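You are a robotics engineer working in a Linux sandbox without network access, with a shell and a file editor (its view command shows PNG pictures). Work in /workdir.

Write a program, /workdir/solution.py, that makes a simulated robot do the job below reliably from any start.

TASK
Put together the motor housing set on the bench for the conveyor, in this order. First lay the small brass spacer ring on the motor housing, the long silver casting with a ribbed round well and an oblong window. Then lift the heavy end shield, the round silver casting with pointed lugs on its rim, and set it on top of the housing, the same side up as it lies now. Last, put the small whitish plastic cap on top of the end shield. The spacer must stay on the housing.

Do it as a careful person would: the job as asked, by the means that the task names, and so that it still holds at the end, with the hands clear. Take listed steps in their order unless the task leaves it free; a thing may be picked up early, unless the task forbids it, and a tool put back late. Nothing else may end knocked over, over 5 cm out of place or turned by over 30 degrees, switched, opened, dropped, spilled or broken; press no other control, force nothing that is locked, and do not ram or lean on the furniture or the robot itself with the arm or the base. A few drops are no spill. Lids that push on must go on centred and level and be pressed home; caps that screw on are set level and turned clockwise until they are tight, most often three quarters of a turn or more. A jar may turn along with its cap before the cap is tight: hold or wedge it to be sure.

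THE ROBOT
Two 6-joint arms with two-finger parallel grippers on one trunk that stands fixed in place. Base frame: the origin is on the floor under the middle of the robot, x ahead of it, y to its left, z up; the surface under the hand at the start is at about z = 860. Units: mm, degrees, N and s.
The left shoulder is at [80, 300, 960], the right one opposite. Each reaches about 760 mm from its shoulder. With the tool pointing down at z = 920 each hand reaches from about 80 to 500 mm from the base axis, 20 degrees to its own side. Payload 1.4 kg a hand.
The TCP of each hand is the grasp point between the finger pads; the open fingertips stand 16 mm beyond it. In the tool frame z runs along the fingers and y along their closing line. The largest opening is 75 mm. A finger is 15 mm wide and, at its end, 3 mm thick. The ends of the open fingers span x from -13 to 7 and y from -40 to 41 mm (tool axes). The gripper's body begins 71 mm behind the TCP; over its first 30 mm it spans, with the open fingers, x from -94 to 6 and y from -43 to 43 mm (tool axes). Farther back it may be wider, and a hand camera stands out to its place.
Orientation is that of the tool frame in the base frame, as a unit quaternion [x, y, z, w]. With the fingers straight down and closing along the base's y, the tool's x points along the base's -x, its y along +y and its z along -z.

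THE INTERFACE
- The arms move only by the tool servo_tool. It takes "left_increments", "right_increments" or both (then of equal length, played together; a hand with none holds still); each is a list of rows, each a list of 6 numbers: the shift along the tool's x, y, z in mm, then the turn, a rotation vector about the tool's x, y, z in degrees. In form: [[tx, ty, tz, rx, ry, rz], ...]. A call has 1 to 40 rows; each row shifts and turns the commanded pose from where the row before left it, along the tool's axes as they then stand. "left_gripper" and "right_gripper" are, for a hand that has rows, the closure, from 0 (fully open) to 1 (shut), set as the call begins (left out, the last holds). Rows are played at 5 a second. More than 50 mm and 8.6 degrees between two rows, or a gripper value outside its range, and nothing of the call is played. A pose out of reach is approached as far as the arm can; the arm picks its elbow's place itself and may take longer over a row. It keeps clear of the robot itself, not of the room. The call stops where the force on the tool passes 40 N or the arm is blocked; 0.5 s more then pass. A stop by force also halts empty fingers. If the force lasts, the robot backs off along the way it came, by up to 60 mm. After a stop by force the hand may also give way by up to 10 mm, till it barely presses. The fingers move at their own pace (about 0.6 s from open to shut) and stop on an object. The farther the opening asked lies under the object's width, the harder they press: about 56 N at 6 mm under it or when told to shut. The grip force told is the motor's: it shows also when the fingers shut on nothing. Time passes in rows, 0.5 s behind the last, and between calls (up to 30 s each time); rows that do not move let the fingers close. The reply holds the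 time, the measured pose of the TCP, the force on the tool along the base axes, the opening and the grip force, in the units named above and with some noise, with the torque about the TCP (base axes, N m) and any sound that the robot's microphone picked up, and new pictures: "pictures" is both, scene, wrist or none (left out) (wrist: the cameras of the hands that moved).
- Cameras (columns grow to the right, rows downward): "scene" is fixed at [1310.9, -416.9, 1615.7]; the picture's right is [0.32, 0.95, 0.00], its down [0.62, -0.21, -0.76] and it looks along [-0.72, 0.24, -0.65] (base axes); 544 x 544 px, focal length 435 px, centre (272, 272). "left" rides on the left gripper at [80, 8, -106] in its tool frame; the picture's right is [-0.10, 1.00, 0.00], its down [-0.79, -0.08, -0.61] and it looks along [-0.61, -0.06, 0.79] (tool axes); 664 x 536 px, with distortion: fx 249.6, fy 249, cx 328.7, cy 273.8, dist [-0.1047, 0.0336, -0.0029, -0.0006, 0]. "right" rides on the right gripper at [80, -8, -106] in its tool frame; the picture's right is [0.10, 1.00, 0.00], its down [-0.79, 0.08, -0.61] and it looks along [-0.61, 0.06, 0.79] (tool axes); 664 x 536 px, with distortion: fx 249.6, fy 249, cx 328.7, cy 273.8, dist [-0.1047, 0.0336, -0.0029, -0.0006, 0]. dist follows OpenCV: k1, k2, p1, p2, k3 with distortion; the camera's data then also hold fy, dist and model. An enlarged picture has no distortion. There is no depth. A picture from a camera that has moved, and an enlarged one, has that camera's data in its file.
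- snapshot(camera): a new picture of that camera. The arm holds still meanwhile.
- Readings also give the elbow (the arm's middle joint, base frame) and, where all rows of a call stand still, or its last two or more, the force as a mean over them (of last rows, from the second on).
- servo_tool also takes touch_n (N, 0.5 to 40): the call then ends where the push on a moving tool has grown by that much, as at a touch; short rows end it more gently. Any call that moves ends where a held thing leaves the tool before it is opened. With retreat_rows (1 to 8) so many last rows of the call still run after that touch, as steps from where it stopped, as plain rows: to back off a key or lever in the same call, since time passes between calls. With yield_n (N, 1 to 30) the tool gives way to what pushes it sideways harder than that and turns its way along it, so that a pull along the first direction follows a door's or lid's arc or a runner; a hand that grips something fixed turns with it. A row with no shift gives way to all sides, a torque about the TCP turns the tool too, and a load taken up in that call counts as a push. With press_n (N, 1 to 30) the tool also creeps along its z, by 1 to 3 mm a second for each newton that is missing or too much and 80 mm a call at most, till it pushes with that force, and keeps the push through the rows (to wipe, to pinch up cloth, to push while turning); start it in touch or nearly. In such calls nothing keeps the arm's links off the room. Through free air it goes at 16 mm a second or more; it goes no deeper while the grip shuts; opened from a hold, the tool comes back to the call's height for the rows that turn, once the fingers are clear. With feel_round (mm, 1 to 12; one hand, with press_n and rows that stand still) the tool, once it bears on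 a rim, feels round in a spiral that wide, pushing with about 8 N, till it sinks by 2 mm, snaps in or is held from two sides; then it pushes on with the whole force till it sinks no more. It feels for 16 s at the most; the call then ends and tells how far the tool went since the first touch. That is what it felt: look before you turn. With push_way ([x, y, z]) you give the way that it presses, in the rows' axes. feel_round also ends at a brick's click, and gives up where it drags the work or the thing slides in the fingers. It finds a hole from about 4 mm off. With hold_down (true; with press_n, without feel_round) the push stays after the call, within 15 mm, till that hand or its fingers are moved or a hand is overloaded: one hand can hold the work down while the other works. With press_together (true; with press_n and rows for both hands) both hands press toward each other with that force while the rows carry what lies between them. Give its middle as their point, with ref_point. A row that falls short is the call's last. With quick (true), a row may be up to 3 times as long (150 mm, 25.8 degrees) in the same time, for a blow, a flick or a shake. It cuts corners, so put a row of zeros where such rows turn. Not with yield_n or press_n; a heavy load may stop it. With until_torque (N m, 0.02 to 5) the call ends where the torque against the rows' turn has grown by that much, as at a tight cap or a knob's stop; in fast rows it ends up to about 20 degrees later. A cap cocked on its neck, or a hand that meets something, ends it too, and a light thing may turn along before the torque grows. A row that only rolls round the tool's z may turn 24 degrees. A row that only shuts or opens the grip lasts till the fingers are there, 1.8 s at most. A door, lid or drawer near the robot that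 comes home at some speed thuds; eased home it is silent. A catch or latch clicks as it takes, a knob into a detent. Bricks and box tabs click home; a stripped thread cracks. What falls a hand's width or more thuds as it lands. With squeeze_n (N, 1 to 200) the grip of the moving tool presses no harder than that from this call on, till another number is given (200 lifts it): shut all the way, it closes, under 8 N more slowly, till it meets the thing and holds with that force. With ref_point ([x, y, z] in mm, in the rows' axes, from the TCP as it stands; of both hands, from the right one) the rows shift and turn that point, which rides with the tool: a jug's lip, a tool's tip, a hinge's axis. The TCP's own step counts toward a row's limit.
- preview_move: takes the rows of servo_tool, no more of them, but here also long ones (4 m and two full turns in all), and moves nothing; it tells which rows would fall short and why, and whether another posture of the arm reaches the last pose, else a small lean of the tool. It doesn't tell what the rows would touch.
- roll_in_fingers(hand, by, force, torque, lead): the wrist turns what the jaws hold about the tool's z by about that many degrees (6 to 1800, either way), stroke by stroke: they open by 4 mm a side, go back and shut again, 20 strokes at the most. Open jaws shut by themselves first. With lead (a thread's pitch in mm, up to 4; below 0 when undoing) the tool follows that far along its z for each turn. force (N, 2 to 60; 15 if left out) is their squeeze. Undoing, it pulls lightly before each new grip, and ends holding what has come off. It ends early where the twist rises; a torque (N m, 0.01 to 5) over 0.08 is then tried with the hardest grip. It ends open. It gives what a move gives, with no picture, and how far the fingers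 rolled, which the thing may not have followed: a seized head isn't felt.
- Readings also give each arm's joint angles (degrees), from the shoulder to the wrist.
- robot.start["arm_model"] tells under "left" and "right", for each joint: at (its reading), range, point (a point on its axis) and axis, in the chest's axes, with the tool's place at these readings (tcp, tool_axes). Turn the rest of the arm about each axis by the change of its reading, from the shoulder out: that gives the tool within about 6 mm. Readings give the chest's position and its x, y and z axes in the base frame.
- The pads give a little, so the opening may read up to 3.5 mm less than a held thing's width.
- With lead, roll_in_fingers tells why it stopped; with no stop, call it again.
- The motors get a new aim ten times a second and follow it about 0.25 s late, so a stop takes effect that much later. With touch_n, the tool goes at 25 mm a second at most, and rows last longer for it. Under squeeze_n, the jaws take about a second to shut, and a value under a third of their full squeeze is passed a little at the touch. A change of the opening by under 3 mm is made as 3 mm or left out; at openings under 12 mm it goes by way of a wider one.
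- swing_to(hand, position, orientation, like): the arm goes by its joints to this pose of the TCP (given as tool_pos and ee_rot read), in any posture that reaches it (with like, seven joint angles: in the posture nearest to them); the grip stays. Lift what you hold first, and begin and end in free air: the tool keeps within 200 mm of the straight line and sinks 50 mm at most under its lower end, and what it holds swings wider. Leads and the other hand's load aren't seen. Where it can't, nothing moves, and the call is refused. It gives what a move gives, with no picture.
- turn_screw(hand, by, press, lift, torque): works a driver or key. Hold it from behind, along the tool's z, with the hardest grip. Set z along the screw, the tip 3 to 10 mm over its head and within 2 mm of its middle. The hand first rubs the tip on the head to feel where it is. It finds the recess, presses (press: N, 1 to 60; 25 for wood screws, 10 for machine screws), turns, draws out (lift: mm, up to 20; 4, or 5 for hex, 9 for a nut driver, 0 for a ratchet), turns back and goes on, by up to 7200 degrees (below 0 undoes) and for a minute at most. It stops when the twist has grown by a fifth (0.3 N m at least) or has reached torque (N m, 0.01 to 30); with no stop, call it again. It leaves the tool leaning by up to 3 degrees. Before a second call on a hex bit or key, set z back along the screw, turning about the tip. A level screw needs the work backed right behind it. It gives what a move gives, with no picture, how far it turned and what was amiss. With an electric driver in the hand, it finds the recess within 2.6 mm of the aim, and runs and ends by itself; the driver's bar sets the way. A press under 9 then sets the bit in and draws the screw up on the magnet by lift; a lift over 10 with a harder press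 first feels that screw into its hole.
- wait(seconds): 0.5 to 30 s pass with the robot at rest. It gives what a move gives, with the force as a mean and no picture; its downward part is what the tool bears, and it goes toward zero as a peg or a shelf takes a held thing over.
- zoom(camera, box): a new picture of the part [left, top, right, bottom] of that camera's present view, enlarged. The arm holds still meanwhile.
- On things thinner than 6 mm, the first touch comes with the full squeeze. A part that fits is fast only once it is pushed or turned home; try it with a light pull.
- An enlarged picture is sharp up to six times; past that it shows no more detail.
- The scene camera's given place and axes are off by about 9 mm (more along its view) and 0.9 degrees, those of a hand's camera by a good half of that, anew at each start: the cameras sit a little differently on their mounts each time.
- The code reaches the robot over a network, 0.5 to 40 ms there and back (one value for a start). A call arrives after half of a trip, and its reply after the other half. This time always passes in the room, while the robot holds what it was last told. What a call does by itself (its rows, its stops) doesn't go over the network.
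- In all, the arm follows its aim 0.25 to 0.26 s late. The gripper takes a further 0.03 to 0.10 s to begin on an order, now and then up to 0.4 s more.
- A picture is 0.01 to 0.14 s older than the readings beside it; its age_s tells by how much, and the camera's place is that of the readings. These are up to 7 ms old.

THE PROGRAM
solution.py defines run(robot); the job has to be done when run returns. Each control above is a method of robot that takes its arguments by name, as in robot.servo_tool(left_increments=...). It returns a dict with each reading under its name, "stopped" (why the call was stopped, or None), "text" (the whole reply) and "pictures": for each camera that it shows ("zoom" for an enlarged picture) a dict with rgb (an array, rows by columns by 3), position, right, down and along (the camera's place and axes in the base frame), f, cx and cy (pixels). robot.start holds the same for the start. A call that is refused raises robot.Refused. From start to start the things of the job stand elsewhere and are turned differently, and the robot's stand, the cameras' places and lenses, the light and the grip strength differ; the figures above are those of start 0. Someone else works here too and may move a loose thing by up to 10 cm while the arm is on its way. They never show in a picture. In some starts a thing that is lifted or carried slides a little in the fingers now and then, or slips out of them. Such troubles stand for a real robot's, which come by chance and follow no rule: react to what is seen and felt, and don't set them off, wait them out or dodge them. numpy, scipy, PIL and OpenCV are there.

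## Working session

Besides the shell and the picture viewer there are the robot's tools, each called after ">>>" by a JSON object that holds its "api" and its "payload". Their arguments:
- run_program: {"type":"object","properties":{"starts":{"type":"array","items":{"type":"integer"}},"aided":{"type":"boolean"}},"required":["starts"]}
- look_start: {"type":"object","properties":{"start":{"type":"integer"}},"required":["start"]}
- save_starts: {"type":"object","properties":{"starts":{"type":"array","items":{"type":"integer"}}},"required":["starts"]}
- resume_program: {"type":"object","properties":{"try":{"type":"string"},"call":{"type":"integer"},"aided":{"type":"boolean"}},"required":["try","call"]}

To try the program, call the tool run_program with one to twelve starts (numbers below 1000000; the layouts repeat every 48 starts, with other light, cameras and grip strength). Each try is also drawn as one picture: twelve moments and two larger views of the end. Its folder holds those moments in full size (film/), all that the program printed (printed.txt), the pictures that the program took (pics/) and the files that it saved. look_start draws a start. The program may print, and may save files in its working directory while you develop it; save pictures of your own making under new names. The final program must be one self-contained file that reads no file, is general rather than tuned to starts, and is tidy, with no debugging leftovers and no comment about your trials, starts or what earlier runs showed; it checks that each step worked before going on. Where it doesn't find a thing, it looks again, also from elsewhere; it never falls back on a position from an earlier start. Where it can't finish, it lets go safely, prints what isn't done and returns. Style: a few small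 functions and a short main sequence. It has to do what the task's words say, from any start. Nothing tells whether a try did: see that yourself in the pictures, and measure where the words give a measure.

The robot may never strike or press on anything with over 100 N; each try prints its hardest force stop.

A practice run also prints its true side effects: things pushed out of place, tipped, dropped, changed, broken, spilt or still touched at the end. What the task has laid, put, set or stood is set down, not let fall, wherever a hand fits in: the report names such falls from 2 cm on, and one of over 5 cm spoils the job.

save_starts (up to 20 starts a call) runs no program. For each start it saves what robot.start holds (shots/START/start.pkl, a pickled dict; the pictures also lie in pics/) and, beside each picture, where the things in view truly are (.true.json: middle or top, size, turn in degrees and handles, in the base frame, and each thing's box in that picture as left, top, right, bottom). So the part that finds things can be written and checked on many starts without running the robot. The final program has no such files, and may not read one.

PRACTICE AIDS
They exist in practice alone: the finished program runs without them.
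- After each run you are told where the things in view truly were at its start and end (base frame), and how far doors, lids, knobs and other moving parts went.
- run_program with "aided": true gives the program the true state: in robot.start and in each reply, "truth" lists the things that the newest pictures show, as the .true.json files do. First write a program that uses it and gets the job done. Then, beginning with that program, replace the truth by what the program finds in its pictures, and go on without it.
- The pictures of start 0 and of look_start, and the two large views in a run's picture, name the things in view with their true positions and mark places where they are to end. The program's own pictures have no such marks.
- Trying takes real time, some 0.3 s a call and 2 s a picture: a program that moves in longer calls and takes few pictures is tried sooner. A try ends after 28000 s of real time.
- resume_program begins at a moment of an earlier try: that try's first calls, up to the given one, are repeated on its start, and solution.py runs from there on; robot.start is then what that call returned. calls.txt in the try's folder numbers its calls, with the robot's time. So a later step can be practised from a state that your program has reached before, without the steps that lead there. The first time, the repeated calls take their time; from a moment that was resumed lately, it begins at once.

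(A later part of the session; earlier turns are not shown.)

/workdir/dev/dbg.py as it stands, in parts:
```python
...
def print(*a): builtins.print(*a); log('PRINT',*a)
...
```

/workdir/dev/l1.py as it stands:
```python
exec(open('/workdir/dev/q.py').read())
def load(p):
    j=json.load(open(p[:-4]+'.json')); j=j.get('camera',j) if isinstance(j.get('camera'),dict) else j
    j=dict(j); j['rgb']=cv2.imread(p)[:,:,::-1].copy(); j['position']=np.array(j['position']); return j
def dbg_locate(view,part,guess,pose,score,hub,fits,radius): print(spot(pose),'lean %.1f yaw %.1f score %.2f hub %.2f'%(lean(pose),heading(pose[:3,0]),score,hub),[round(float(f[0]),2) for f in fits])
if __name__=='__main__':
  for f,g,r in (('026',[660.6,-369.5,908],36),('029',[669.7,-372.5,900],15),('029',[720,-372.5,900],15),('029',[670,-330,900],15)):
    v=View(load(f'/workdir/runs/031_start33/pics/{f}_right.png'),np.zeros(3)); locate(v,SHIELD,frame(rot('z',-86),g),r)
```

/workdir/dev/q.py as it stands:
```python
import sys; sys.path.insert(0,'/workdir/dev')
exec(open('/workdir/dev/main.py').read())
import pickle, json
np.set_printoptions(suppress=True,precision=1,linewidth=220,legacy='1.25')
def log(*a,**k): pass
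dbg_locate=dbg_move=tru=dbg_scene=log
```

```bash
cd /workdir && sed -n 330,700p dev/main.py
```

```text
    return moved(T, height * (UP + 0.7 * np.cross(UP, T[:3, 1])))


class Hand:
    """One arm. Its soft joints are led by their sag, their friction and the expected load."""

    def __init__(self, robot, side):
        self.robot, self.side = robot, side
        self.read(robot.start)
        self.command = self.pose
        self.sag, self.way, self.force, self.mount = np.zeros(6), np.zeros(6), np.zeros(3), None

    def read(self, reply):
        self.reply = reply  #DBG
        self.pose = frame(Rotation.from_quat(reply[self.side + "_ee_rot"]).as_matrix(), reply[self.side + "_tool_pos"])
        self.width = reply[self.side + "_grip_width"]

    def bearing(self, point):
        return heading(point - SHOULDER[self.side])

    def play(self, commands, **options):
        poses = [self.command] + [T for a, b in zip([self.command, *commands], commands) for T in between(a, b, 48, 8.4)]
        steps = inv(poses[:-1]) @ poses[1:]
        rows = np.hstack([spot(steps), Rotation.from_matrix(steps[:, :3, :3]).as_rotvec(degrees=True)]).tolist()
        for i in range(0, len(rows), 40):
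            reply = self.robot.servo_tool(**{self.side + "_increments": rows[i:i + 40]}, **options)
            self.read(reply)
            short = re.search(r"out of reach.*?row (\d+)", reply["text"])
            if reply["stopped"]:
                self.command, self.force = self.pose, np.zeros(3)
            else:
                self.command = poses[i + int(short[1]) if short else min(i + 40, len(rows))]
            if reply["stopped"] or short:
                return False
        return True

    def follow(self, path, pushes=None, learn=0.0):
        """Go through the poses with a push for each, or else giving up any push; False if stopped."""
        q, commands = joints(self.side, self.pose), []
        for T, push in zip(path, np.linspace(self.force, 0, len(path) + 1)[1:] if pushes is None else pushes):
            last, q, self.force = q, joints(self.side, T), push
            self.way = np.clip(self.way + (q - last) / 0.15, -1, 1)
            lead = self.sag + self.way * (STICK + STICK_PER_N * norm(push)) + GIVE * (levers(self.side, q) @ push)
            commands.append(forward(self.side, q + lead))
        done = self.play(commands)
        if done and learn and norm(spot(self.pose) - spot(path[-1])) > 15:
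            self.command = forward(self.side, joints(self.side, self.pose) + lead)
        elif done:
            self.sag = np.clip(self.sag + learn * (q - joints(self.side, self.pose)), -3, 3)
        dbg_move(self, path[-1])  #DBG
        return done

    def go(self, goal, mm=20, learn=0.0):
        return self.follow(between(self.pose, goal, mm), learn=learn)

    def hover(self, goal):
        """Go straight to a pose in free air and trim what is left."""
        done = self.go(goal, learn=0.6)
        for _ in range(3):
            if done and norm(spot(self.pose) - spot(goal)) > 2:
                done = self.go(goal, learn=0.5)
        if not done:
            raise Trouble("the arm was stopped on its way")

    def fly(self, goal):
        """Go to a far pose by the joints, drawn in and raised while the arm swings round."""
        start, end = joints(self.side, self.pose), joints(self.side, goal)
        stations = [start, end]
        if abs(end[0] - start[0]) > 25:
            stations[1:1] = [[q[0], -5, 95, 55, 0, 0] for q in (start, end)]
        angles = [np.linspace(a, b, int(np.abs(np.subtract(b, a)).max() / 5) + 2)[1:] for a, b in zip(stations, stations[1:])]
        return self.follow([forward(self.side, q) for q in np.vstack(angles)], learn=0.6)

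    def grip(self, width, squeeze=200):
        self.play([self.command] * 8, squeeze_n=squeeze, **{self.side + "_gripper": 1 - width / 75})
        dbg_move(self, self.pose, 'grip')  #DBG

    def holds(self):
        return 25 < self.width < 66

    def relax(self):
        """Give up the push and sink with any load until something else bears it."""
        for _ in range(5):
            before = self.pose
            self.follow([before] * 8)
            if self.pose[2, 3] > before[2, 3] - 4:
                break

    def picture(self, box=None):
        self.read(self.robot.wait(seconds=0.5))
        shot = self.robot.zoom(camera=self.side, box=box) if box else self.robot.snapshot(camera=self.side)
        mount = np.zeros(3) if self.mount is None else self.mount
        return View(shot["pictures"]["zoom" if box else self.side], self.pose[:3, :3] @ mount)

    def calibrate(self):
        """Find how far the camera sits from its given place, by the open fingers' outline."""
        fingers = np.hstack([lines(FINGER * [1, side, 1] + [0, side * self.width / 2, 0], side * np.array([-0.55, 0, 0.83])) for side in (1, -1)])
        score, seen = refine(self.picture([210, 170, 450, 364]), fingers, self.pose, (7, 0, 0, 0), (2.5, 0.4))
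        if score > 0.55:
            self.mount = spot(inv(seen) @ self.pose)
        log('mount', self.side, self.mount, score)  #DBG

    def see(self, part, guess, radius):
        if self.mount is None and self.width > 70:
            self.calibrate()
        view = self.picture()
        if part.marks is None:
            view = self.picture(view.box(spot(guess), radius + 40))
        return locate(view, part, guess, radius)

    def overlook(self, point):
        """Take a high pose from which the camera looks down on the point."""
        azimuth, reach = self.bearing(point), norm(flat(point - SHOULDER[self.side]))
        self.fly(tool_at(flat(SHOULDER[self.side]) + unit(azimuth) * np.clip(reach - 180, 230, 420) + UP * 1090, azimuth, 28))


# ---------------------------------------------------------------- the bench

class Cell:
    """The robot's hands and cameras, and where the parts were last seen."""

    def __init__(self, robot):
        self.robot, self.hands = robot, [Hand(robot, "left"), Hand(robot, "right")]
        self.correction, self.known, self.footing = np.zeros(3), {}, []
        self.tried = Counter()   # ways in that have not led to the goal so far
        self.scene = View(robot.start["pictures"]["scene"], self.correction)

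    def park(self):
        """Draw both arms back to where they hide least of the bench from the scene camera."""
        sights = np.linspace(self.scene.place, [[450, -450, 900], [700, 0, 900], [450, 0, 900], [450, 450, 900]], 40).reshape(-1, 1, 3)
        for hand in self.hands:
            outward = 1 if hand.side == "left" else -1
            rests = [tool_at(SHOULDER[hand.side] + 240 * unit(outward * azimuth) + UP * height, outward * azimuth, 40)
                     for azimuth in (0, 40, 80) for height in (190, 120)]
            rest = max(rests, key=lambda T: min(220, norm(sights - carried(T, np.array([[0, 0, 0], -PALM, -1.6 * PALM])), axis=2).min()))
            if norm(spot(hand.pose) - spot(rest)) > 25:
                if hand.pose[2, 3] < 1040:
                    hand.go(backed(hand.pose, min(120, 1060 - hand.pose[2, 3])))
                hand.fly(rest)

    def let_go(self):
        """Lower whatever a hand bears until it rests, open the fingers and back off."""
        for hand in self.hands:
            if hand.width < 70:
                hand.relax()
                hand.grip(75)
                hand.go(backed(hand.pose, 45), 8)

    def see(self, part, guess, radius):
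        """Look for the part with the scene camera."""
        box = self.scene.box(spot(guess) - self.correction, radius + (40 if part.marks is None else 190))
        self.view = View(self.robot.zoom(camera="scene", box=box)["pictures"]["zoom"], self.correction)
        return locate(self.view, part, guess, radius)

    def find(self, part, guesses=()):
        """Look at the guesses, then all over the bench, then from the hands."""
        radius, likely = (130, [400, 270]) if part.marks is None else (200, [570, 60 if part is HOUSING else -380])
        tiles = likely + (2 * radius - 10) * np.array(sorted(product((0, 1), range(-3, 4)), key=norm))
        looks = [(guess, 45) for guess in guesses]
        looks += [(frame(p=[x, y, BENCH + part.height]), radius) for x, y in tiles if x < 800 and abs(y) < 750]
        self.park()
        for guess, radius in looks:
            pose = self.see(part, guess, radius)
            if pose is not None and abs(pose[2, 3] - self.rest_height(part, pose)) < 50:
                self.known[part] = self.view.at_height(pose, self.rest_height(part, pose))
                return self.known[part]
        for guess, radius in looks:
            hand = self.nearest(spot(guess))
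            hand.overlook(spot(guess))
            pose = hand.see(part, guess, radius)
            self.park()
            if pose is not None and abs(pose[2, 3] - self.rest_height(part, pose)) < 50:
                self.known[part] = moved(pose, UP * (self.rest_height(part, pose) - pose[2, 3]))
                return self.known[part]
        raise Trouble(f"the {part.name} was not found")

    def rest_height(self, part, pose):
        """The height that the part's frame must have, by what it stands on."""
        if part is SHIELD and lean(pose) > 9:
            return BENCH + HEEL * np.sin(np.radians(lean(pose))) + SHIELD.height * pose[2, 2]
        if part is SHIELD:
            return (RIM if pose[2, 3] > RIM + 10 else BENCH) + SHIELD.height
        base = None if part is HOUSING else self.base_under(spot(pose))
        return (BENCH if base is None else self.known[base][2, 3]) + part.height

    def base_under(self, point):
        return next((base for base in (SHIELD, HOUSING) if norm(flat(point - spot(self.known[base]))) < 140), None)

    def nearest(self, point):
        return min(self.hands, key=lambda hand: norm(point - SHOULDER[hand.side]))

    def survey(self):
        """Find the castings, and tie the scene camera to the arms by a hand's look at the housing."""
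        housing = self.find(HOUSING)
        hand = self.nearest(spot(housing))
        hand.overlook(spot(housing))
        near = hand.see(HOUSING, housing, 100)
        self.park()
        far = self.see(HOUSING, housing, 100)
        if near is not None and far is not None:
            self.known[HOUSING] = frame(far[:3, :3], flat(spot(near)) + UP * housing[2, 3])
            self.correction = spot(self.known[HOUSING]) - spot(far)
        log('correction', self.correction)  #DBG
        self.footing += [*carried(self.known[HOUSING], 0.8 * HOUSING.outline), spot(self.find(SHIELD))]


def crowding(known, poses, touched=None):
    """A cost that grows as the hand comes near the bench or a casting; the fingers may enter the touched one."""
    body, fingers = (np.vstack([carried(T, points) for T in poses]) for points in (BODY, FINGERTIPS))
    room = body[:, 2].min() - BENCH
    for base in (HOUSING, SHIELD):
        points = body if base is touched else np.vstack([body, fingers])
        room = min(room, base.distance(known[base], points).min())
    return max(0, 25 - room) + 8 * max(0, 3 - room)


def close_in(hand, part, pose, goal_for):
    """Bring the hand just over a goal that depends on the part's pose, looking on the way. Gives the goal."""
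    goal, seen = goal_for(pose), pose
    for height, radius in ((85, 48), (40, 15)):
        hand.hover(backed(goal, height))
        seen = hand.see(part, seen, radius)
        if seen is None or twist(seen, pose) > 20:
            raise Trouble(f"the {part.name} is not where it was")
        play = Rotation.from_matrix(pose[:3, :3] @ seen[:3, :3].T).as_rotvec(degrees=True)   # of the wrist, unread
        old = goal  #DBG
        goal = goal_for(seen)
        goal = moved(goal, np.cross(np.radians(play.clip(-6, 6)), spot(goal) - spot(hand.pose)))
        log('CLOSE', part.name, height, 'play', play, 'shift', spot(goal) - spot(old), 'corr', spot(goal) - spot(goal_for(seen)))  #DBG
    hand.hover(backed(goal, 28))
    return goal


# ---------------------------------------------------------------- the small parts

def holding(part, foot, azimuth, tilt):
    """The tool pose that holds the part while it stands on the point."""
    return tool_at(foot + UP * part.hold, azimuth, tilt)


def ways_in(cell, hand, part, foot):
    """For each tilt, the cost and azimuth of the best way in to the part standing on the point."""
    touched, bearing = cell.base_under(foot), round(hand.bearing(foot), -1)

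    def way(tilt, azimuth):
        poses = [backed(holding(part, foot, azimuth, tilt), height) for height in (0, 30, 60, 95)]
        cost = strain(hand.side, poses) + abs(azimuth - bearing) / 6 + tilt / 5 + 5 * cell.tried[hand, part, azimuth]
        return cost + crowding(cell.known, poses, touched) if cost < np.inf else cost, azimuth
    return {tilt: min(way(tilt, bearing + turn) for turn in (0, -10, 10, -20, 20, -40, 40, -60, 60)) for tilt in range(24, 57, 4)}


def plan_carry(cell, part, start, end):
    """Cost, hand, tilt and the two azimuths of the best way to bring the part from one point to another."""
    plans = []
    for hand in cell.hands:
        picks, places = (ways_in(cell, hand, part, foot) for foot in (start, end))
        plans += [(picks[tilt][0] + places[tilt][0], hand, tilt, picks[tilt][1], places[tilt][1]) for tilt in picks]
    return min(plans, key=first)


def stopover(cell, part, start, end):
    """Cost and place of the best bare spot on the bench at which one hand can pass the part to the other."""
    bench = ConvexHull(np.array(cell.footing)[:, :2]).equations
    grid = np.array(list(product(range(300, 701, 30), range(-240, 301, 30), [BENCH])))
    room = HOUSING.distance(cell.known[HOUSING], grid)
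    grid = grid[((grid[:, :2] @ bench[:, :2].T + bench[:, 2]).max(1) < 10) & (room > 45) & (room < 160)]
    grid = grid[np.max([norm(flat(grid - shoulder), axis=1) for shoulder in SHOULDER.values()], axis=0) < 690]
    if not len(grid):
        return np.inf, None
    hand = cell.nearest(start)
    hand.overlook(grid.mean(0))
    view = hand.picture()
    cell.park()
    return min(((plan_carry(cell, part, start, place)[0] + plan_carry(cell, part, place, end)[0], place)
                for place in grid if is_bare(view, place)), key=first, default=(np.inf, None))


def carry(cell, hand, goal):
    """Bring what the hand holds to a pose in free air, by a low way clear of the castings and of the bench's edge."""
    def cost(via):
        path = between(start, via, 30) + between(via, goal, 30)
        places = spot(np.array(path))
        overhang = np.maximum(INLAND - places[:, 0], 0).sum() / 10 + 3 * max(min(start[0, 3], INLAND) - places[:, 0].min(), 0)
        return strain(hand.side, [via]) + len(path) + places[:, 2].mean() / 5 + overhang + 3 * crowding(cell.known, path[1:])

    start = hand.pose
    line = [start, *between(start, goal, norm(spot(goal) - spot(start)) / 3.5, 180)[:2]]
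    via = min((moved(T, [x, y, height - T[2, 3]]) for T in line for x, y in product((-100, -50, 0, 50), (-50, 0, 50))
               for height in (start[2, 3] + 20, RIM + 20, RIM + 55, RIM + 100)), key=cost)
    log('VIA', spot(start), spot(via), spot(goal), cost(via))  #DBG
    if not (hand.go(via, learn=0.3) and hand.go(goal, learn=0.6) and hand.holds()):
        raise Trouble("the part did not stay in the hand")


def pick(cell, hand, part, azimuth, tilt):
    """Take the part up. Gives the planned grasp and how much lower the fingers closed."""
    def grasp_for(pose):
        return holding(part, spot(pose) - UP * part.height, azimuth, tilt)
    hand.fly(backed(grasp_for(cell.known[part]), 150))
    grasp = close_in(hand, part, cell.known[part], grasp_for)
    hand.grip(62)
    hand.go(moved(grasp, -6 * UP), 6)
    hand.grip(0, part.squeeze)
    sunk = grasp[2, 3] - hand.pose[2, 3]
    hand.go(moved(grasp, 25 * UP), 8)
    if not hand.holds():
        raise Trouble(f"the {part.name} did not come up with the hand")
    return grasp, sunk


def set_down(hand, goal, depth):
    hand.go(backed(goal, 6), 6)
    hand.go(moved(goal, -UP * depth), 3)
    hand.grip(62)
    hand.go(backed(hand.pose, 45), 8)
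    hand.grip(75)


def bring(cell, part, base):
    """Take the part to the base's hub, or as far as a spot from which the other hand can. Gives where it should be."""
    start, end = spot(cell.known[part]) - UP * part.height, spot(cell.known[base])
    plan = plan_carry(cell, part, start, end)
    if plan[0] > 110:
        cost, place = stopover(cell, part, start, end)
        log('stopover', cost, place, 'direct', plan[0])  #DBG
        if cost < plan[0]:
            base, end, plan = None, place, plan_carry(cell, part, start, place)
    cost, hand, tilt, pick_azimuth, azimuth = plan
    log('PLAN', part.name, cost, hand.side, tilt, pick_azimuth - hand.bearing(start), azimuth - hand.bearing(end), start, end)  #DBG
    if cost > 200:
        raise Trouble(f"the {part.name} cannot be brought to its place")
    cell.tried.update((hand, part, way) for way in {pick_azimuth, azimuth})
    grasp, sunk = pick(cell, hand, part, pick_azimuth, tilt)
    try:
        if base is None:
            goal = holding(part, end + UP * (carried(grasp, TIP)[2] - part.hold - start[2]), azimuth, tilt)
            carry(cell, hand, backed(goal, 30))
        else:
            carry(cell, hand, backed(holding(part, end, azimuth, tilt), 85))
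            goal = close_in(hand, base, cell.known[base], lambda pose: holding(part, spot(pose), azimuth, tilt))
    except Trouble:
        if hand.holds():
            carry(cell, hand, backed(grasp, 30))
            set_down(hand, grasp, sunk + 5)
        raise
    set_down(hand, goal, sunk + (12 if base is None else 7))
    return frame(p=end + UP * part.height)


def put(cell, part, base):
    """Stand the part on the base's hub, and see that it is there."""
    guesses = []
    for _ in range(9):
        hub = spot(cell.find(base, [cell.known[base]]))
        pose = cell.find(part, guesses)
        log('OFF', part.name, spot(pose) - hub)  #DBG
        tru(cell.robot, 'spacer', 'cap', 'shield', 'housing')  #DBG
        if norm(flat(spot(pose) - hub)) < 12:
            return
        if cell.base_under(spot(pose)) is None:
            cell.footing.append(spot(pose))
        try:
            guesses = [bring(cell, part, base), pose]
        except Trouble as trouble:
            print(f"Trying again: {trouble}.")
            cell.let_go()
            guesses = [pose]
    raise Trouble(f"the {part.name} would not stay on the {base.name}")


# ---------------------------------------------------------------- the shield
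```

```bash
cd /workdir && sed -n 700,1100p dev/main.py; cat dev/dbg.py; cat dev/mk.sh
```

```text
# ---------------------------------------------------------------- the shield

def stance_at(gap):
    """A frame on the shield: at the foot of its rim opposite the gap (the heel), with x towards the gap."""
    return frame(rot("z", gap), -HEEL * unit(gap) - SHIELD.height * UP)


def tipped(heel, aim, angle=0):
    return frame(rot("z", aim) @ rot("y", -angle), heel)


def stepped(stance, legs):
    """Short steps along the legs. Both are: a stance, the hand's share of the weight, the drag."""
    starts = [stance] + [leg[0] for leg in legs]
    return [(T, share, drag) for start, (end, share, drag) in zip(starts, legs) for T in between(start, end, 18, 4)]


def front_lifts(stance, gap, housing, distance, rested):
    """Ways to tip the shield up on its heel, draw the heel to a distance from the housing's edge and lower the front again."""
    heel, way = flat(spot(stance)) + UP * BENCH, heading(stance[:3, 0])
    middle, share = carried(stance, [HEEL, 0, 0]), WEIGHT * HEEL / (HEEL + GRIP)
    far_side = unit(heading(spot(housing) - middle) - 90)
    walls = carried(housing, np.vstack([HOUSING.outline[::3] + UP * z for z in (-40, -10, 19)]))
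    for outward, along in LANDINGS:
        landing = housing @ frame(rot("z", outward))
        end, inward = flat(carried(landing, [147 + distance, along, 0])) + UP * BENCH, heading(-landing[:3, 0])
        aim, length = heading(end - heel), norm(end - heel)
        swings = abs(wrap(aim - way)), abs(wrap(inward - aim))
        if max(swings) > 60:
            continue
        left = [length] + [d - distance for d in CLIMB[0][::-1] if 0 < d - distance < length] + [0]
        angles = np.interp(np.add(left, distance), *CLIMB)
        legs = [(tipped(end - unit(aim) * d, aim, angle), share + angle / 24, 2.4) for d, angle in zip(left, angles)]
        steps = stepped(stance, [(tipped(heel, way, angles[0]), share, 0), (legs[0][0], share, 0.4), *legs[1:],
                                 (tipped(end, inward, angles[-1]), share, 0.4)])
        shields = np.array([step[0] for step in steps]) @ inv(stance_at(gap))
        strays = (spot(shields) - middle) @ far_side * np.sign(far_side[0])
        if min(SHIELD.distance(T, walls).min() for T in shields[3:]) > 3:
            steps += stepped(steps[-1][0], [(tipped(end, inward, rested), share * part, 0) for part in (0.8, 0.6, 0.4, 0)])
            yield steps, len(steps), max(strays.max() / 2, -strays.min() / 6) + sum(swings) / 6 + abs(along) / 10


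def slide(stance, housing):
    """Steps that bring the level shield over the well, by moving it lengthwise and swinging it on its heel."""
    way = heading(stance[:3, 0])
    aim = way + np.degrees(np.arcsin(np.clip((spot(housing) - spot(stance)) @ unit(way + 90) / HEEL, -0.5, 0.5)))
    return stepped(stance, [(tipped(flat(spot(housing)) + UP * RIM - HEEL * unit(aim), aim), 0, FRICTION * WEIGHT)])


def back_lift(stance, housing):
    """Raise the leaning shield's back until it is level, and bring it in over the well."""
    way, overlap = heading(stance[:3, 0]), (RIM - stance[2, 3]) / stance[2, 0]
    edge, legs = carried(stance, [overlap, 0, 0]), []
    for overhang in np.linspace(HEEL - overlap, -45, 11):
        share = WEIGHT * max(overhang, 0) / (max(overhang, 0) + GRIP)
        legs.append((tipped(edge - (HEEL - overhang) * unit(way), way), share, FRICTION * (WEIGHT - share)))
    steps = stepped(stance, legs)
    return steps + slide(legs[-1][0], housing), len(steps), 0


def stages(shield, housing, gap, draw_up):
    """What can be done next with the shield pinched at the gap: steps, how many must be reached, and a cost."""
    stance = shield @ stance_at(gap)
    slope = np.degrees(np.arcsin(stance[2, 0]))
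    if lean(shield) > 16.5:
        return [back_lift(stance, housing)] if slope < -0.8 * lean(shield) else []
    if lean(shield) > 9:
        return front_lifts(stance, gap, housing, 220, 19) if slope > 0.8 * lean(shield) else []
    if shield[2, 3] > RIM:
        return [(slide(stance, housing), 1, 0)]
    return front_lifts(stance, gap, housing, *((340, 0) if draw_up else (220, 19)))


def pinches(cell, shield, gap, steps):
    """Cost, hand, pinch (in the stance's frame) and number of steps within reach for each way to pinch the gap."""
    for hand, side, tilt in product(cell.hands, (-90, 90), range(24, 53, 4)):
        pinch = tool_at(np.array([HEEL + GAPS[gap], 0, SHIELD.height - 18]), side, tilt)
        way_in = [backed(shield @ stance_at(gap) @ pinch, height) for height in (0, 45, 90)]
        strains = [strain(hand.side, way_in)]
        while strains[-1] < np.inf and len(strains) <= len(steps):
            strains.append(max(strains[-1], strain(hand.side, [steps[len(strains) - 1][0] @ pinch])))
        count = np.isfinite(strains[1:]).sum()
        if count:
            room = crowding({**cell.known, SHIELD: shield}, way_in, SHIELD)
            yield strains[count] + tilt / 2 + 8 * (len(steps) - count) + room + 8 * cell.tried[hand, gap], hand, pinch, count


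def plan_shield(cell, shield, draw_up=False):
    """Cost, hand, gap, pinch and steps of the best next stage; the cost includes the lifts that must follow."""
    plans = [(np.inf,)]
    for gap in GAPS:
        for steps, needed, effort in stages(shield, cell.known[HOUSING], gap, draw_up):
            options = [option for option in pinches(cell, shield, gap, steps) if option[3] >= needed]
            if options:
                cost, hand, pinch, count = min(options, key=first)
                after = steps[count - 1][0] @ inv(stance_at(gap))
                if cost + effort < min(plans, key=first)[0]:
                    rest = plan_shield(cell, after)[0] if draw_up or lean(after) > 9 else 0
                    plans.append((cost + effort + rest, hand, gap, pinch, steps[:count]))
    return min(plans, key=first)


def haul(hand, path, shares, drags):
    """Lead the hand through the poses with the push that each needs.

    An arm that stands still under a heavy share counts as blocked, so the hand pauses only under a light one.
    There it adds whatever push the drag turns out to need."""
    moves = np.diff(spot(np.array([hand.pose, *path])), axis=0)
    pushes = np.outer(shares, UP) + flat(moves) * (drags / (norm(moves, axis=1) + 0.1))[:, None]
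    run, trim = [(hand.pose, push) for push in np.linspace(0, pushes[0], 5)[1:]], np.zeros(3)
    for goal, push, drag in zip(path, pushes, drags):
        run.append((goal, push))
        if push[2] > PAUSE:
            continue
        for _ in range(8):
            poses, forces = zip(*[run[round(i)] for i in np.linspace(0, len(run) - 1, min(len(run), 37))], run[-1], run[-1])
            if not hand.follow(poses, np.add(forces, trim)) or not hand.holds():
                raise Trouble("the end shield did not follow the hand")
            miss, run = flat(spot(goal) - spot(hand.pose)), run[-1:]
            trim = (trim + 0.1 * miss) * 7 / max(7, norm(trim + 0.1 * miss))
            if not drag or norm(miss) < (3 if goal is path[-1] else 15):
                break
        if drag and norm(miss) > 25:
            raise Trouble("the end shield is stuck")


def move_shield(cell):
    """Pinch the shield's rim and bring it one stage further. Gives where it should then be."""
    shield = cell.known[SHIELD]
    plan = plan_shield(cell, shield)
    if plan[0] > 90 and shield[2, 3] < RIM and lean(shield) < 9:
        plan = min(plan, plan_shield(cell, shield, draw_up=True), key=first)
    if plan[0] == np.inf:
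        raise Trouble("the end shield is out of reach")
    _, hand, gap, pinch, steps = plan
    log('PLAN shield', plan[0], hand.side, 'gap', gap, 'tilt', np.degrees(np.arccos(-pinch[2, 2])), 'steps', len(steps), 'end', spot(steps[-1][0] @ inv(stance_at(gap))))  #DBG
    cell.tried[hand, gap] += 1
    stances, shares, drags = zip(*steps)
    stance = shield @ stance_at(gap)
    hand.fly(backed(stance @ pinch, 150))
    hand.go(moved(close_in(hand, SHIELD, shield, lambda pose: pose @ stance_at(gap) @ pinch), -6 * UP), 6)
    hand.grip(0)
    dbg_scene(cell, spot(hand.pose), 110)  #DBG
    if not hand.holds():
        raise Trouble("the fingers missed the end shield's rim")
    offset = spot(hand.pose) - spot(stance @ pinch)
    grasp = inv(stance) @ moved(hand.pose, -offset)
    haul(hand, [moved(T @ grasp, offset) for T in stances], shares, drags)
    tru(cell.robot, 'spacer', 'shield', 'housing')  #DBG
    hand.relax()
    reached = moved(hand.pose, -offset) @ inv(stance_at(gap) @ grasp)
    cell.let_go()
    cell.tried.clear()
    return reached


def mount_shield(cell):
    """Bring the shield onto the housing, and see that it lies level over the well."""
    guesses, tolerance = [cell.known[SHIELD]], 10
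    for _ in range(16):
        shield = cell.find(SHIELD, guesses)
        if shield[2, 3] < RIM and lean(shield) < 9:
            cell.find(HOUSING, [cell.known[HOUSING]])
        log('OFF shield', spot(shield) - spot(cell.known[HOUSING]), lean(shield))  #DBG
        tru(cell.robot, 'spacer', 'cap', 'shield', 'housing')  #DBG
        if shield[2, 3] > RIM and lean(shield) < 9:
            if norm(flat(spot(shield) - spot(cell.known[HOUSING]))) < tolerance:
                return
            tolerance = min(tolerance + 3, 25)
        try:
            guesses = [move_shield(cell), shield]
        except Trouble as trouble:
            print(f"Trying again: {trouble}.")
            cell.let_go()
            guesses = [shield]
    raise Trouble("the end shield could not be centred on the housing")


def run(robot):
    cell = Cell(robot)
    steps = {"finding the castings": cell.survey,
             "the spacer on the housing": lambda: put(cell, SPACER, HOUSING),
             "the end shield on the housing": lambda: mount_shield(cell),
             "the cap on the end shield": lambda: put(cell, CAP, SHIELD)}
    try:
        for name in list(steps):
            steps[name]()
            del steps[name]
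        print("Done.")
    except (Trouble, robot.Refused) as trouble:
        print(f"Not done: {', '.join(steps)} ({trouble}).")
        cell.let_go()
    cell.park()
import builtins, pickle
LOG=open('log.txt','w')
def log(*a,**k): builtins.print(*[round(float(x),2) if isinstance(x,(float,np.floating)) else x for x in a],file=LOG,flush=True)
def print(*a): builtins.print(*a); log('PRINT',*a)
np.set_printoptions(suppress=True,precision=1,linewidth=220,legacy='1.25')
def dbg_move(s,E,tag=''):
    r=s.reply
    log(f"  t={r['time']} {s.side[0]} {tag} goal {E[:3,3]} err {s.pose[:3,3]-E[:3,3]} rot {Rotation.from_matrix(s.pose[:3,:3]@E[:3,:3].T).as_rotvec(degrees=True)} ff {s.force} lag {norm(s.pose[:3,3]-s.command[:3,3]):.0f} dq {joints(s.side,s.command)-joints(s.side,s.pose)} F {r[s.side+'_contact_force']} w {s.width} g {r[s.side+'_grip_force']}", ('STOP '+r["stopped"]) if r["stopped"] else "", *['ODD '+str(v)[:160] for k,v in r.items() if 'reach' in k or 'sound' in k or 'hear' in k])
NLOC=[0]
def dbg_locate(view,part,guess,pose,score,hub,fits,radius):
    NLOC[0]+=1
    if score<0.55: pickle.dump((view.raw,part.name,guess,radius),open(f'loc{NLOC[0]:03d}.pkl','wb'))
    log(' LOC',NLOC[0],part.name,'from',view.place.round(),'at',spot(pose),'d',spot(pose)-spot(guess),'lean',lean(pose),'yaw',heading(pose[:3,0]),'score',score,'hub',hub,[round(float(f[0]),2) for f in fits])
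def thing(r, name):
    for t in r.get("truth",[]):
        if name in t["name"].split()[-1]: return t
def tru(robot, *names):
    if 'truth' not in robot.start: return
    r = robot.snapshot(camera='scene')
    log('   TRUTH', [(n, t['centre'], t['yaw'], t['tilt']) for n in names for t in [thing(r, n)] if t]); return r
def dbg_scene(cell,P,half):
    if 'truth' in cell.robot.start: cell.robot.zoom(camera='scene',box=cell.scene.box(P-cell.correction,half))
#!/bin/bash
cd /workdir
if [ "$1" = final ]; then grep -v '#DBG' dev/main.py > solution.py; else cat dev/main.py dev/dbg.py $1 > solution.py; fi
python3 -c "import ast;ast.parse(open('solution.py').read())"; wc -l solution.py
```

```bash
cd /workdir && ls runs | tail -30 && head -30 runs/038_start30/log.txt | cut -c1-330 && head -20 runs/038_start30/calls.txt | cut -c1-300
```

```text
036_start14
036_start19
036_start2
036_start3
036_start5
036_start8
037_start12
037_start15
037_start16
037_start17
037_start18
037_start19
037_start20
037_start21
037_start22
037_start6
037_start7
037_start9
038_start23
038_start24
038_start25
038_start26
038_start27
038_start28
038_start29
038_start30
038_start31
038_start32
038_start33
038_start34
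  t=0.8 l  goal [ 229.4  483.9 1060. ] err [ 18.3  -0.2 -27.2] rot [-0.   0.2  0. ] ff [0. 0. 0.] lag 20 dq [ 1.4 -1.6 -2.5  3.2 -0.2  1.4] F [2.4, 2.0, 1.3] w 75.0 g 0.0  ODD row 1 (row 1: joint 4 at its end (1 is at the shoulder); short by 17.0 mm and 0.0 degrees)
  t=5.5 l  goal [ 295.1  300.  1166.8] err [  7.2  -3.3 -12.5] rot [-0.5  0.  -0.3] ff [0. 0. 0.] lag 19 dq [ 0.3  0.  -4.5  3.8 -0.1  0.2] F [-0.3, 0.1, -4.6] w 75.0 g 0.1 
  t=6.3 r  goal [ 219.4 -463.  1060. ] err [ 16.2   0.1 -24.7] rot [ 0.1  0.2 -0. ] ff [0. 0. 0.] lag 18 dq [-1.2 -1.5 -2.4  2.9  0.1 -1.2] F [2.5, -1.9, 1.4] w 75.0 g 0.1  ODD row 1 (row 1: joint 4 at its end (1 is at the shoulder); short by 18.0 mm and 0.0 degrees)
  t=11.0 r  goal [ 295.1 -300.  1166.8] err [  7.8   0.3 -14.2] rot [ 0.4 -0.1 -0.1] ff [0. 0. 0.] lag 5 dq [ 0.2 -0.6 -0.4  0.3  0.3  0.3] F [0.0, 2.0, -2.8] w 75.0 g 0.0 
 LOC 1 housing from [ 993. -298. 1859.] at [631.8 108.4 941. ] d [61.8 48.4 22. ] lean 1.29 yaw 2.49 score 0.81 hub 0.9 [0.9, 0.18, 0.25, 0.15, 0.23, 0.9, 0.22]
  t=15.2 l  goal [ 450.6  173.9 1107.4] err [  5.6   5.2 -10.1] rot [0.4 0.5 0.1] ff [0. 0. 0.] lag 16 dq [-0.8  0.8 -5.1  4.2  0.5 -0.3] F [-7.4, 2.4, -6.7] w 75.0 g 0.0 
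mount left [-4.2  4.   6.7] 0.97
 LOC 2 housing from [ 352.  224. 1151.] at [628.1  95.1 908.1] d [  5.  -23.1 -10.9] lean 2.74 yaw -2.29 score 0.76 hub 0.88 [0.89, 0.21, 0.89, 0.19, 0.2, 0.89, 0.89]
  t=21.3 l  goal [ 295.1  300.  1166.8] err [ 1.5 -0.6 -3. ] rot [ 0.2 -0.6  0.2] ff [0. 0. 0.] lag 17 dq [ 0.4  0.4 -4.3  4.2  0.  -0.1] F [0.7, -1.4, 1.9] w 75.0 g 0.0 
 LOC 3 housing from [ 993. -298. 1859.] at [632.1 108.2 941.8] d [ 9.  -9.9 22.8] lean 1.18 yaw 2.41 score 0.8 hub 0.9 [0.91, 0.19, 0.15, 0.12, 0.19, 0.91, 0.19]
correction [ -3.9 -13.2 -22.8]
 LOC 4 end shield from [ 989. -311. 1836.] at [ 431.7 -320.4  892.5] d [-138.3   59.6  -15.5] lean 0.88 yaw -169.51 score 0.77 hub 0.84 [0.83, 0.21, 0.22, 0.18, 0.19, 0.83, 0.2]
 LOC 5 housing from [ 989. -311. 1836.] at [628.2  94.8 919.3] d [ 0.1 -0.2  0.3] lean 1.19 yaw 2.46 score 0.8 hub 0.9 [0.91, 0.09, 0.2, 0.12, 0.1, 0.91, 0.18]
 LOC 6 spacer from [ 989. -311. 1836.] at [481.5 379.5 860.7] d [ 81.5 109.5 -11.3] lean 1.24 yaw 0.0 score 0.74 hub 0.74 [0.74]
OFF spacer [-140.8  276.5  -47. ]
   TRUTH [('spacer', [502.0, 374.0, 866.0], 104.0, 0), ('cap', [629.0, 369.0, 870.0], 115.0, 0), ('shield', [445.0, -325.0, 884.0], -170.0, 0), ('housing', [597.0, 95.0, 899.0], 2.0, 0)]
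PLAN spacer 32.55 left 40 0.51 -0.16 [487.3 371.5 860. ] [628.1  95.  919. ]
  t=27.8 l  goal [ 379.1  352.4 1027.8] err [ 6.9  0.2 -7.3] rot [-0.1  1.2  0.3] ff [0. 0. 0.] lag 13 dq [ 0.6 -1.  -1.9  3.2 -0.3  0.2] F [-2.0, -1.1, 0.1] w 75.0 g 0.1 
  t=29.1 l  goal [423.9 360.3 962.8] err [ 8.4  0.8 -2.2] rot [-0.2  0.3 -0.2] ff [0. 0. 0.] lag 14 dq [ 0.4 -2.3 -0.5  2.8 -0.4  0.5] F [3.1, 0.5, 2.5] w 75.0 g 0.1 
  t=29.9 l  goal [423.9 360.3 962.8] err [ 2.7  0.2 -0.4] rot [-0.1 -0.2 -0.2] ff [0. 0. 0.] lag 20 dq [ 0.4 -3.1 -0.8  3.3  0.2  0.3] F [1.7, 0.3, -1.0] w 75.0 g 0.1 
  t=30.6 l  goal [423.9 360.3 962.8] err [0.1 0.  0. ] rot [ 0.2 -0.1  0.1] ff [0. 0. 0.] lag 19 dq [ 0.4 -2.8 -1.2  3.6 -0.1  0.2] F [4.2, 1.9, 1.5] w 75.0 g 0.1 
 LOC 7 spacer from [301. 351. 989.] at [502.8 372.  858.8] d [ 15.5   0.6 -13.2] lean 3.21 yaw 0.02 score 0.79 hub 0.79 [0.79, 0.2]
CLOSE spacer 85 play [-0.7 -2.5 -0. ] shift [ 19.8  -0.6 -10. ] corr [ 4.3 -1.2  3.2]
  t=34.3 l  goal [474.7 365.2 907.7] err [3.5 2.7 0.1] rot [ 0.2 -0.   0.2] ff [0. 0. 0.] lag 17 dq [-0.2 -2.3 -1.   2.5 -0.1 -0.2] F [-6.0, -0.5, -0.5] w 75.0 g 0.0 
  t=35.0 l  goal [474.7 365.2 907.7] err [3.4 0.2 1.1] rot [-0.1 -0.3 -0.2] ff [0. 0. 0.] lag 21 dq [-0.1 -3.7  0.2  2.6  0.  -0.2] F [3.3, 1.1, 0.1] w 75.0 g 0.1 
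  t=35.7 l  goal [474.7 365.2 907.7] err [1.5 0.1 1.6] rot [-0.1 -0.3 -0.3] ff [0. 0. 0.] lag 20 dq [-0.2 -3.5  0.1  2.6  0.5 -0.4] F [4.5, 1.4, -0.6] w 75.0 g 0.0 
  t=36.5 l  goal [474.7 365.2 907.7] err [0.3 0.4 1.1] rot [-0.1 -0.2  0.3] ff [0. 0. 0.] lag 19 dq [-0.2 -3.4  0.   2.7  0.2  0. ] F [2.2, 0.8, -0.5] w 75.0 g 0.0 
 LOC 8 spacer from [353. 355. 936.] at [502.8 372.  858.8] d [0. 0. 0.] lean 3.21 yaw 0.02 score 0 hub -0.0 []
PRINT Trying again: the spacer is not where it was.
  t=40.9 l  goal [ 392.3  350.6 1028.9] err [-5.3 -1.  -3.9] rot [ 0.  -0.  -0.1] ff [0. 0. 0.] lag 23 dq [-0.1 -2.2 -2.7  3.9  0.3 -0.2] F [-0.5, 0.2, -2.4] w 75.0 g 0.0 
1 0.8 s servo_tool
2 5.5 s servo_tool
3 6.3 s servo_tool
4 11.0 s servo_tool
5 11.0 s zoom
6 15.2 s servo_tool
7 16.2 s wait
8 16.2 s zoom
9 17.3 s wait
10 17.3 s snapshot
11 21.3 s servo_tool
12 21.3 s zoom
13 22.7 s zoom
14 23.8 s zoom
15 25.2 s zoom
16 25.5 s snapshot
17 27.8 s servo_tool
18 29.1 s servo_tool
19 29.9 s servo_tool
20 30.6 s servo_tool
```

```bash
cd /workdir && cat dev/sum.py dev/lg.sh dev/l2.py dev/l3.py; grep -l "ODD" runs/03[678]*/log.txt | wc -l; grep -h "ODD" runs/03[678]*/log.txt | sed 's/.*ODD/ODD/' | cut -c1-200 | sort | uniq -c | sort -rn | head -40
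```

```text
import sys,glob,re,ast,numpy as np
for d in sorted(glob.glob(f'/workdir/runs/{sys.argv[1]}_start*'),key=lambda d:int(d.split('start')[1])):
    L=open(d+'/log.txt').read().split('\n'); out=[]
    for l in L:
        if l.startswith('PRINT'): out.append('!'+l[6:].replace('Trying again: ','').replace('the ','')[:60])
        elif l.startswith('PLAN'): w=l.split(); out.append(f'P:sh {w[3][0]} g{w[5]} t{w[7][:2]}' if w[1]=='shield' else f'P:{w[1]} {w[3][0]} t{w[4]} c{float(w[2]):.0f}')
        elif l.startswith('stopover'): out.append(re.sub(r'\s+',' ',l)[:60])
        elif l.startswith('OFF'): v=np.array(re.search(r'\[(.*?)\]',l)[1].split(),float); out.append(f"[{l.split()[1][:2]} {np.hypot(*v[:2]):.0f}"+(f" L{float(l.split()[-1]):.0f}" if 'shield' in l else '')+']')
        elif 'STOP' in l: out.append('S:'+re.search(r'hand\): (.*?)[;(]',l)[1].replace('the ','')[:22] if re.search(r'hand\): (.*?)[;(]',l) else 'S?')
    print(d.split('start')[1],' '.join(out)); print()
#!/bin/bash
# lg.sh run_startN pattern k nlines
awk -v k=$3 "/$2/{n++} n>=k" /workdir/runs/$1/log.txt | sed 's/rot \[[^]]*\] ff \[[^]]*\]//; s/dq \[[^]]*\]//; s/  */ /g' | cut -c1-${5:-190} | head -${4:-30}
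exec(open('/workdir/dev/q.py').read())
P={p.name:p for p in (SPACER,CAP,SHIELD,HOUSING)}
last={}
def dbg_locate(view,part,guess,pose,score,hub,fits,radius): last.update(pose=pose,score=score,hub=hub,fits=[round(float(f[0]),2) for f in fits])
def draw(raw,view,part,poses,tag):
    im=raw[0]['rgb'][:,:,::-1].copy()
    m=part.edges if part.marks is None else np.hstack([part.edges,part.marks])
    for T,c in zip(poses,((255,128,0),(0,0,255))):
        for p in view.project(carried(T,m[0])): cv2.circle(im,(int(round(p[0])),int(round(p[1]))),1,c,-1)
    cv2.putText(im,tag,(4,im.shape[0]-8),0,0.55,(0,255,255),1); return im
if __name__=='__main__':
  ims=[]
  for f in sys.argv[1:]:
    raw,name,guess,radius=pickle.load(open(f,'rb')); v=View(*raw); r=locate(v,P[name],guess,radius)
    tag=f"{f.split('start')[1][:-4]} {last['score']:.2f} {last['hub']:.2f}"; print(tag,name,r is not None,spot(last['pose'])-spot(guess),last['fits'])
    im=draw(raw,v,P[name],[guess,last['pose']],tag); ims.append(cv2.resize(im,(664,536)))
  ims+=[ims[0]*0]*(-len(ims)%2)
  cv2.imwrite('/workdir/dev/v.png',np.vstack([np.hstack(ims[i:i+2]) for i in range(0,len(ims),2)]))
exec(open('/workdir/dev/l1.py').read().split("def dbg_locate")[0])
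import glob
last={}
def dbg_locate(view,part,guess,pose,score,hub,fits,radius): last.update(pose=pose,score=score)
def yel(view,pose): return np.nan_to_num(view.sample(carried(pose, 15 * unit(np.arange(0, 360, 20)))[None], "yellow")).mean()
out=[]
for n in range(0,48,1):
  for cam in ('scene','left'):
    p=f'/workdir/shots/{n}/pics/000_{cam}.png'; T=[t for t in json.load(open(p[:-4]+'.true.json'))['things'] if 'spacer' in t['name']]
    if not T or cam=='scene': continue
    v=View(load(p),np.zeros(3)); r=locate(v,SPACER,frame(p=np.add(T[0]['centre'],[0,0,6])),40)
    out.append((n,cam,round(float(last['score']),2),round(float(yel(v,last['pose'])),2)))
print(out)
out=[]
for f in sorted(glob.glob('/workdir/runs/03[1345]_*/log.txt')):
    d=f[:-8]; L=[l for l in open(f) if 'LOC' in l and 'spacer' in l and 'score 0 ' not in l][:3]
    for l in L:
        m=re.search(r'from \[(.*?)\] at \[(.*?)\]',l); fr,at=[np.array(x.split(),float) for x in m.groups()]
        best=None
        for p in sorted(glob.glob(d+'/pics/*zoom.png')):
            j=load(p) if best is None else None
            if j is None: break
            v=View(j,np.zeros(3))
            if norm(v.place-fr)<60 and (np.abs(v.project(at)-v.size/2)<v.size*0.4).all() and norm(v.place-fr)<(60 if fr[0]>900 else 12):
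                r=locate(v,SPACER,frame(p=at+v.place-fr),20)
                if last['score']>0.3: best=(d[-10:],'scene' if fr[0]>900 else 'hand',round(float(last['score']),2),round(float(yel(v,last['pose'])),2))
        if best: out.append(best)
for o in out: print(o,end=' ')
for p,g in (('123',[369.9,-229.2,892.8]),('153',[351.8,-235.3,917.7])):
    v=View(load(f'/workdir/runs/035_start5/pics/{p}_zoom.png'),np.zeros(3)); print('false',yel(v,frame(p=g)))
6
      2 ODD row 1 (row 1: joint 4 at its end (1 is at the shoulder); short by 18.0 mm and 0.0 degrees)
      1 ODD thud
      1 ODD row 8 (row 8: joint 4 at its end (1 is at the shoulder); short by 9.0 mm and 0.0 degrees)
      1 ODD row 8 (row 8: joint 4 at its end (1 is at the shoulder); short by 17.0 mm and 0.0 degrees)
      1 ODD row 4 (row 4: joint 4 at its end (1 is at the shoulder); short by 5.0 mm and 2.0 degrees)
      1 ODD row 33 (row 33: joint 4 at its end (1 is at the shoulder); short by 9.0 mm and 5.0 degrees)
      1 ODD row 2 (row 2: joint 4 at its end (1 is at the shoulder); short by 17.0 mm and 0.0 degrees)
      1 ODD row 1 (row 1: joint 4 at its end (1 is at the shoulder); short by 17.0 mm and 0.0 degrees)
```

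```bash
cd /workdir && cat dev/q.py; cat dev/l1.py | head -30; ls runs/038_start23/pics | head -30; cat runs/038_start23/pics/005_zoom.json 2>/dev/null | head -c 900; python3 - <<'E'
import pickle
s=pickle.load(open('/workdir/shots/0/start.pkl','rb'))
for j in s['arm_model']['left']['joints'] if 'joints' in s['arm_model']['left'] else [s['arm_model']['left']]: print(j)
E
df -h /workdir | tail -1; du -sh runs
```

```text
import sys; sys.path.insert(0,'/workdir/dev')
exec(open('/workdir/dev/main.py').read())
import pickle, json
np.set_printoptions(suppress=True,precision=1,linewidth=220,legacy='1.25')
def log(*a,**k): pass
dbg_locate=dbg_move=tru=dbg_scene=log
exec(open('/workdir/dev/q.py').read())
def load(p):
    j=json.load(open(p[:-4]+'.json')); j=j.get('camera',j) if isinstance(j.get('camera'),dict) else j
    j=dict(j); j['rgb']=cv2.imread(p)[:,:,::-1].copy(); j['position']=np.array(j['position']); return j
def dbg_locate(view,part,guess,pose,score,hub,fits,radius): print(spot(pose),'lean %.1f yaw %.1f score %.2f hub %.2f'%(lean(pose),heading(pose[:3,0]),score,hub),[round(float(f[0]),2) for f in fits])
if __name__=='__main__':
  for f,g,r in (('026',[660.6,-369.5,908],36),('029',[669.7,-372.5,900],15),('029',[720,-372.5,900],15),('029',[670,-330,900],15)):
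    v=View(load(f'/workdir/runs/031_start33/pics/{f}_right.png'),np.zeros(3)); locate(v,SHIELD,frame(rot('z',-86),g),r)
000_left.json
000_left.png
000_right.json
000_right.png
000_scene.json
000_scene.png
006_zoom.json
006_zoom.png
010_zoom.json
010_zoom.png
012_left.json
012_left.png
015_zoom.json
015_zoom.png
016_zoom.json
016_zoom.png
017_zoom.json
017_zoom.png
018_zoom.json
018_zoom.png
019_scene.json
019_scene.png
025_left.json
025_left.png
027_zoom.json
027_zoom.png
032_left.json
032_left.png
034_zoom.json
034_zoom.png
{'at': [-0.31, 26.56, 0.0, 93.12, 60.08, 89.58, -0.33], 'range': [[-148.0, 173.0], [-88.0, 118.0], [0.0, 0.0], [2.0, 175.0], [-88.0, 88.0], [2.0, 178.0], [-118.0, 118.0]], 'point': [[60.0, 300.0, -40.9], [80.0, 300.1, 0.0], [80.0, 300.1, 0.0], [198.0, 300.7, 236.1], [440.6, 302.0, 166.9], [480.4, 302.3, 93.1], [441.1, 301.8, 57.6]], 'axis': [[0.0, 0.0, -1.0], [-0.0054, 1.0, 0.0], [0.0, 0.0, 0.0], [-0.0054, 1.0, 0.0], [-0.0054, 1.0, 0.0], [1.0, 0.0054, 0.0042], [-0.0042, 0.0073, 1.0]], 'slides': [False, False, False, False, False, False, False], 'tcp': [397.6, 300.9, -73.5], 'tool_axes': [[-1.0, 0.0003, -0.0042], [0.0003, 1.0, -0.0073], [0.0042, -0.0073, -1.0]]}
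/dev/vda        252G  4.9G   77G   6% /
3.2G	runs
```

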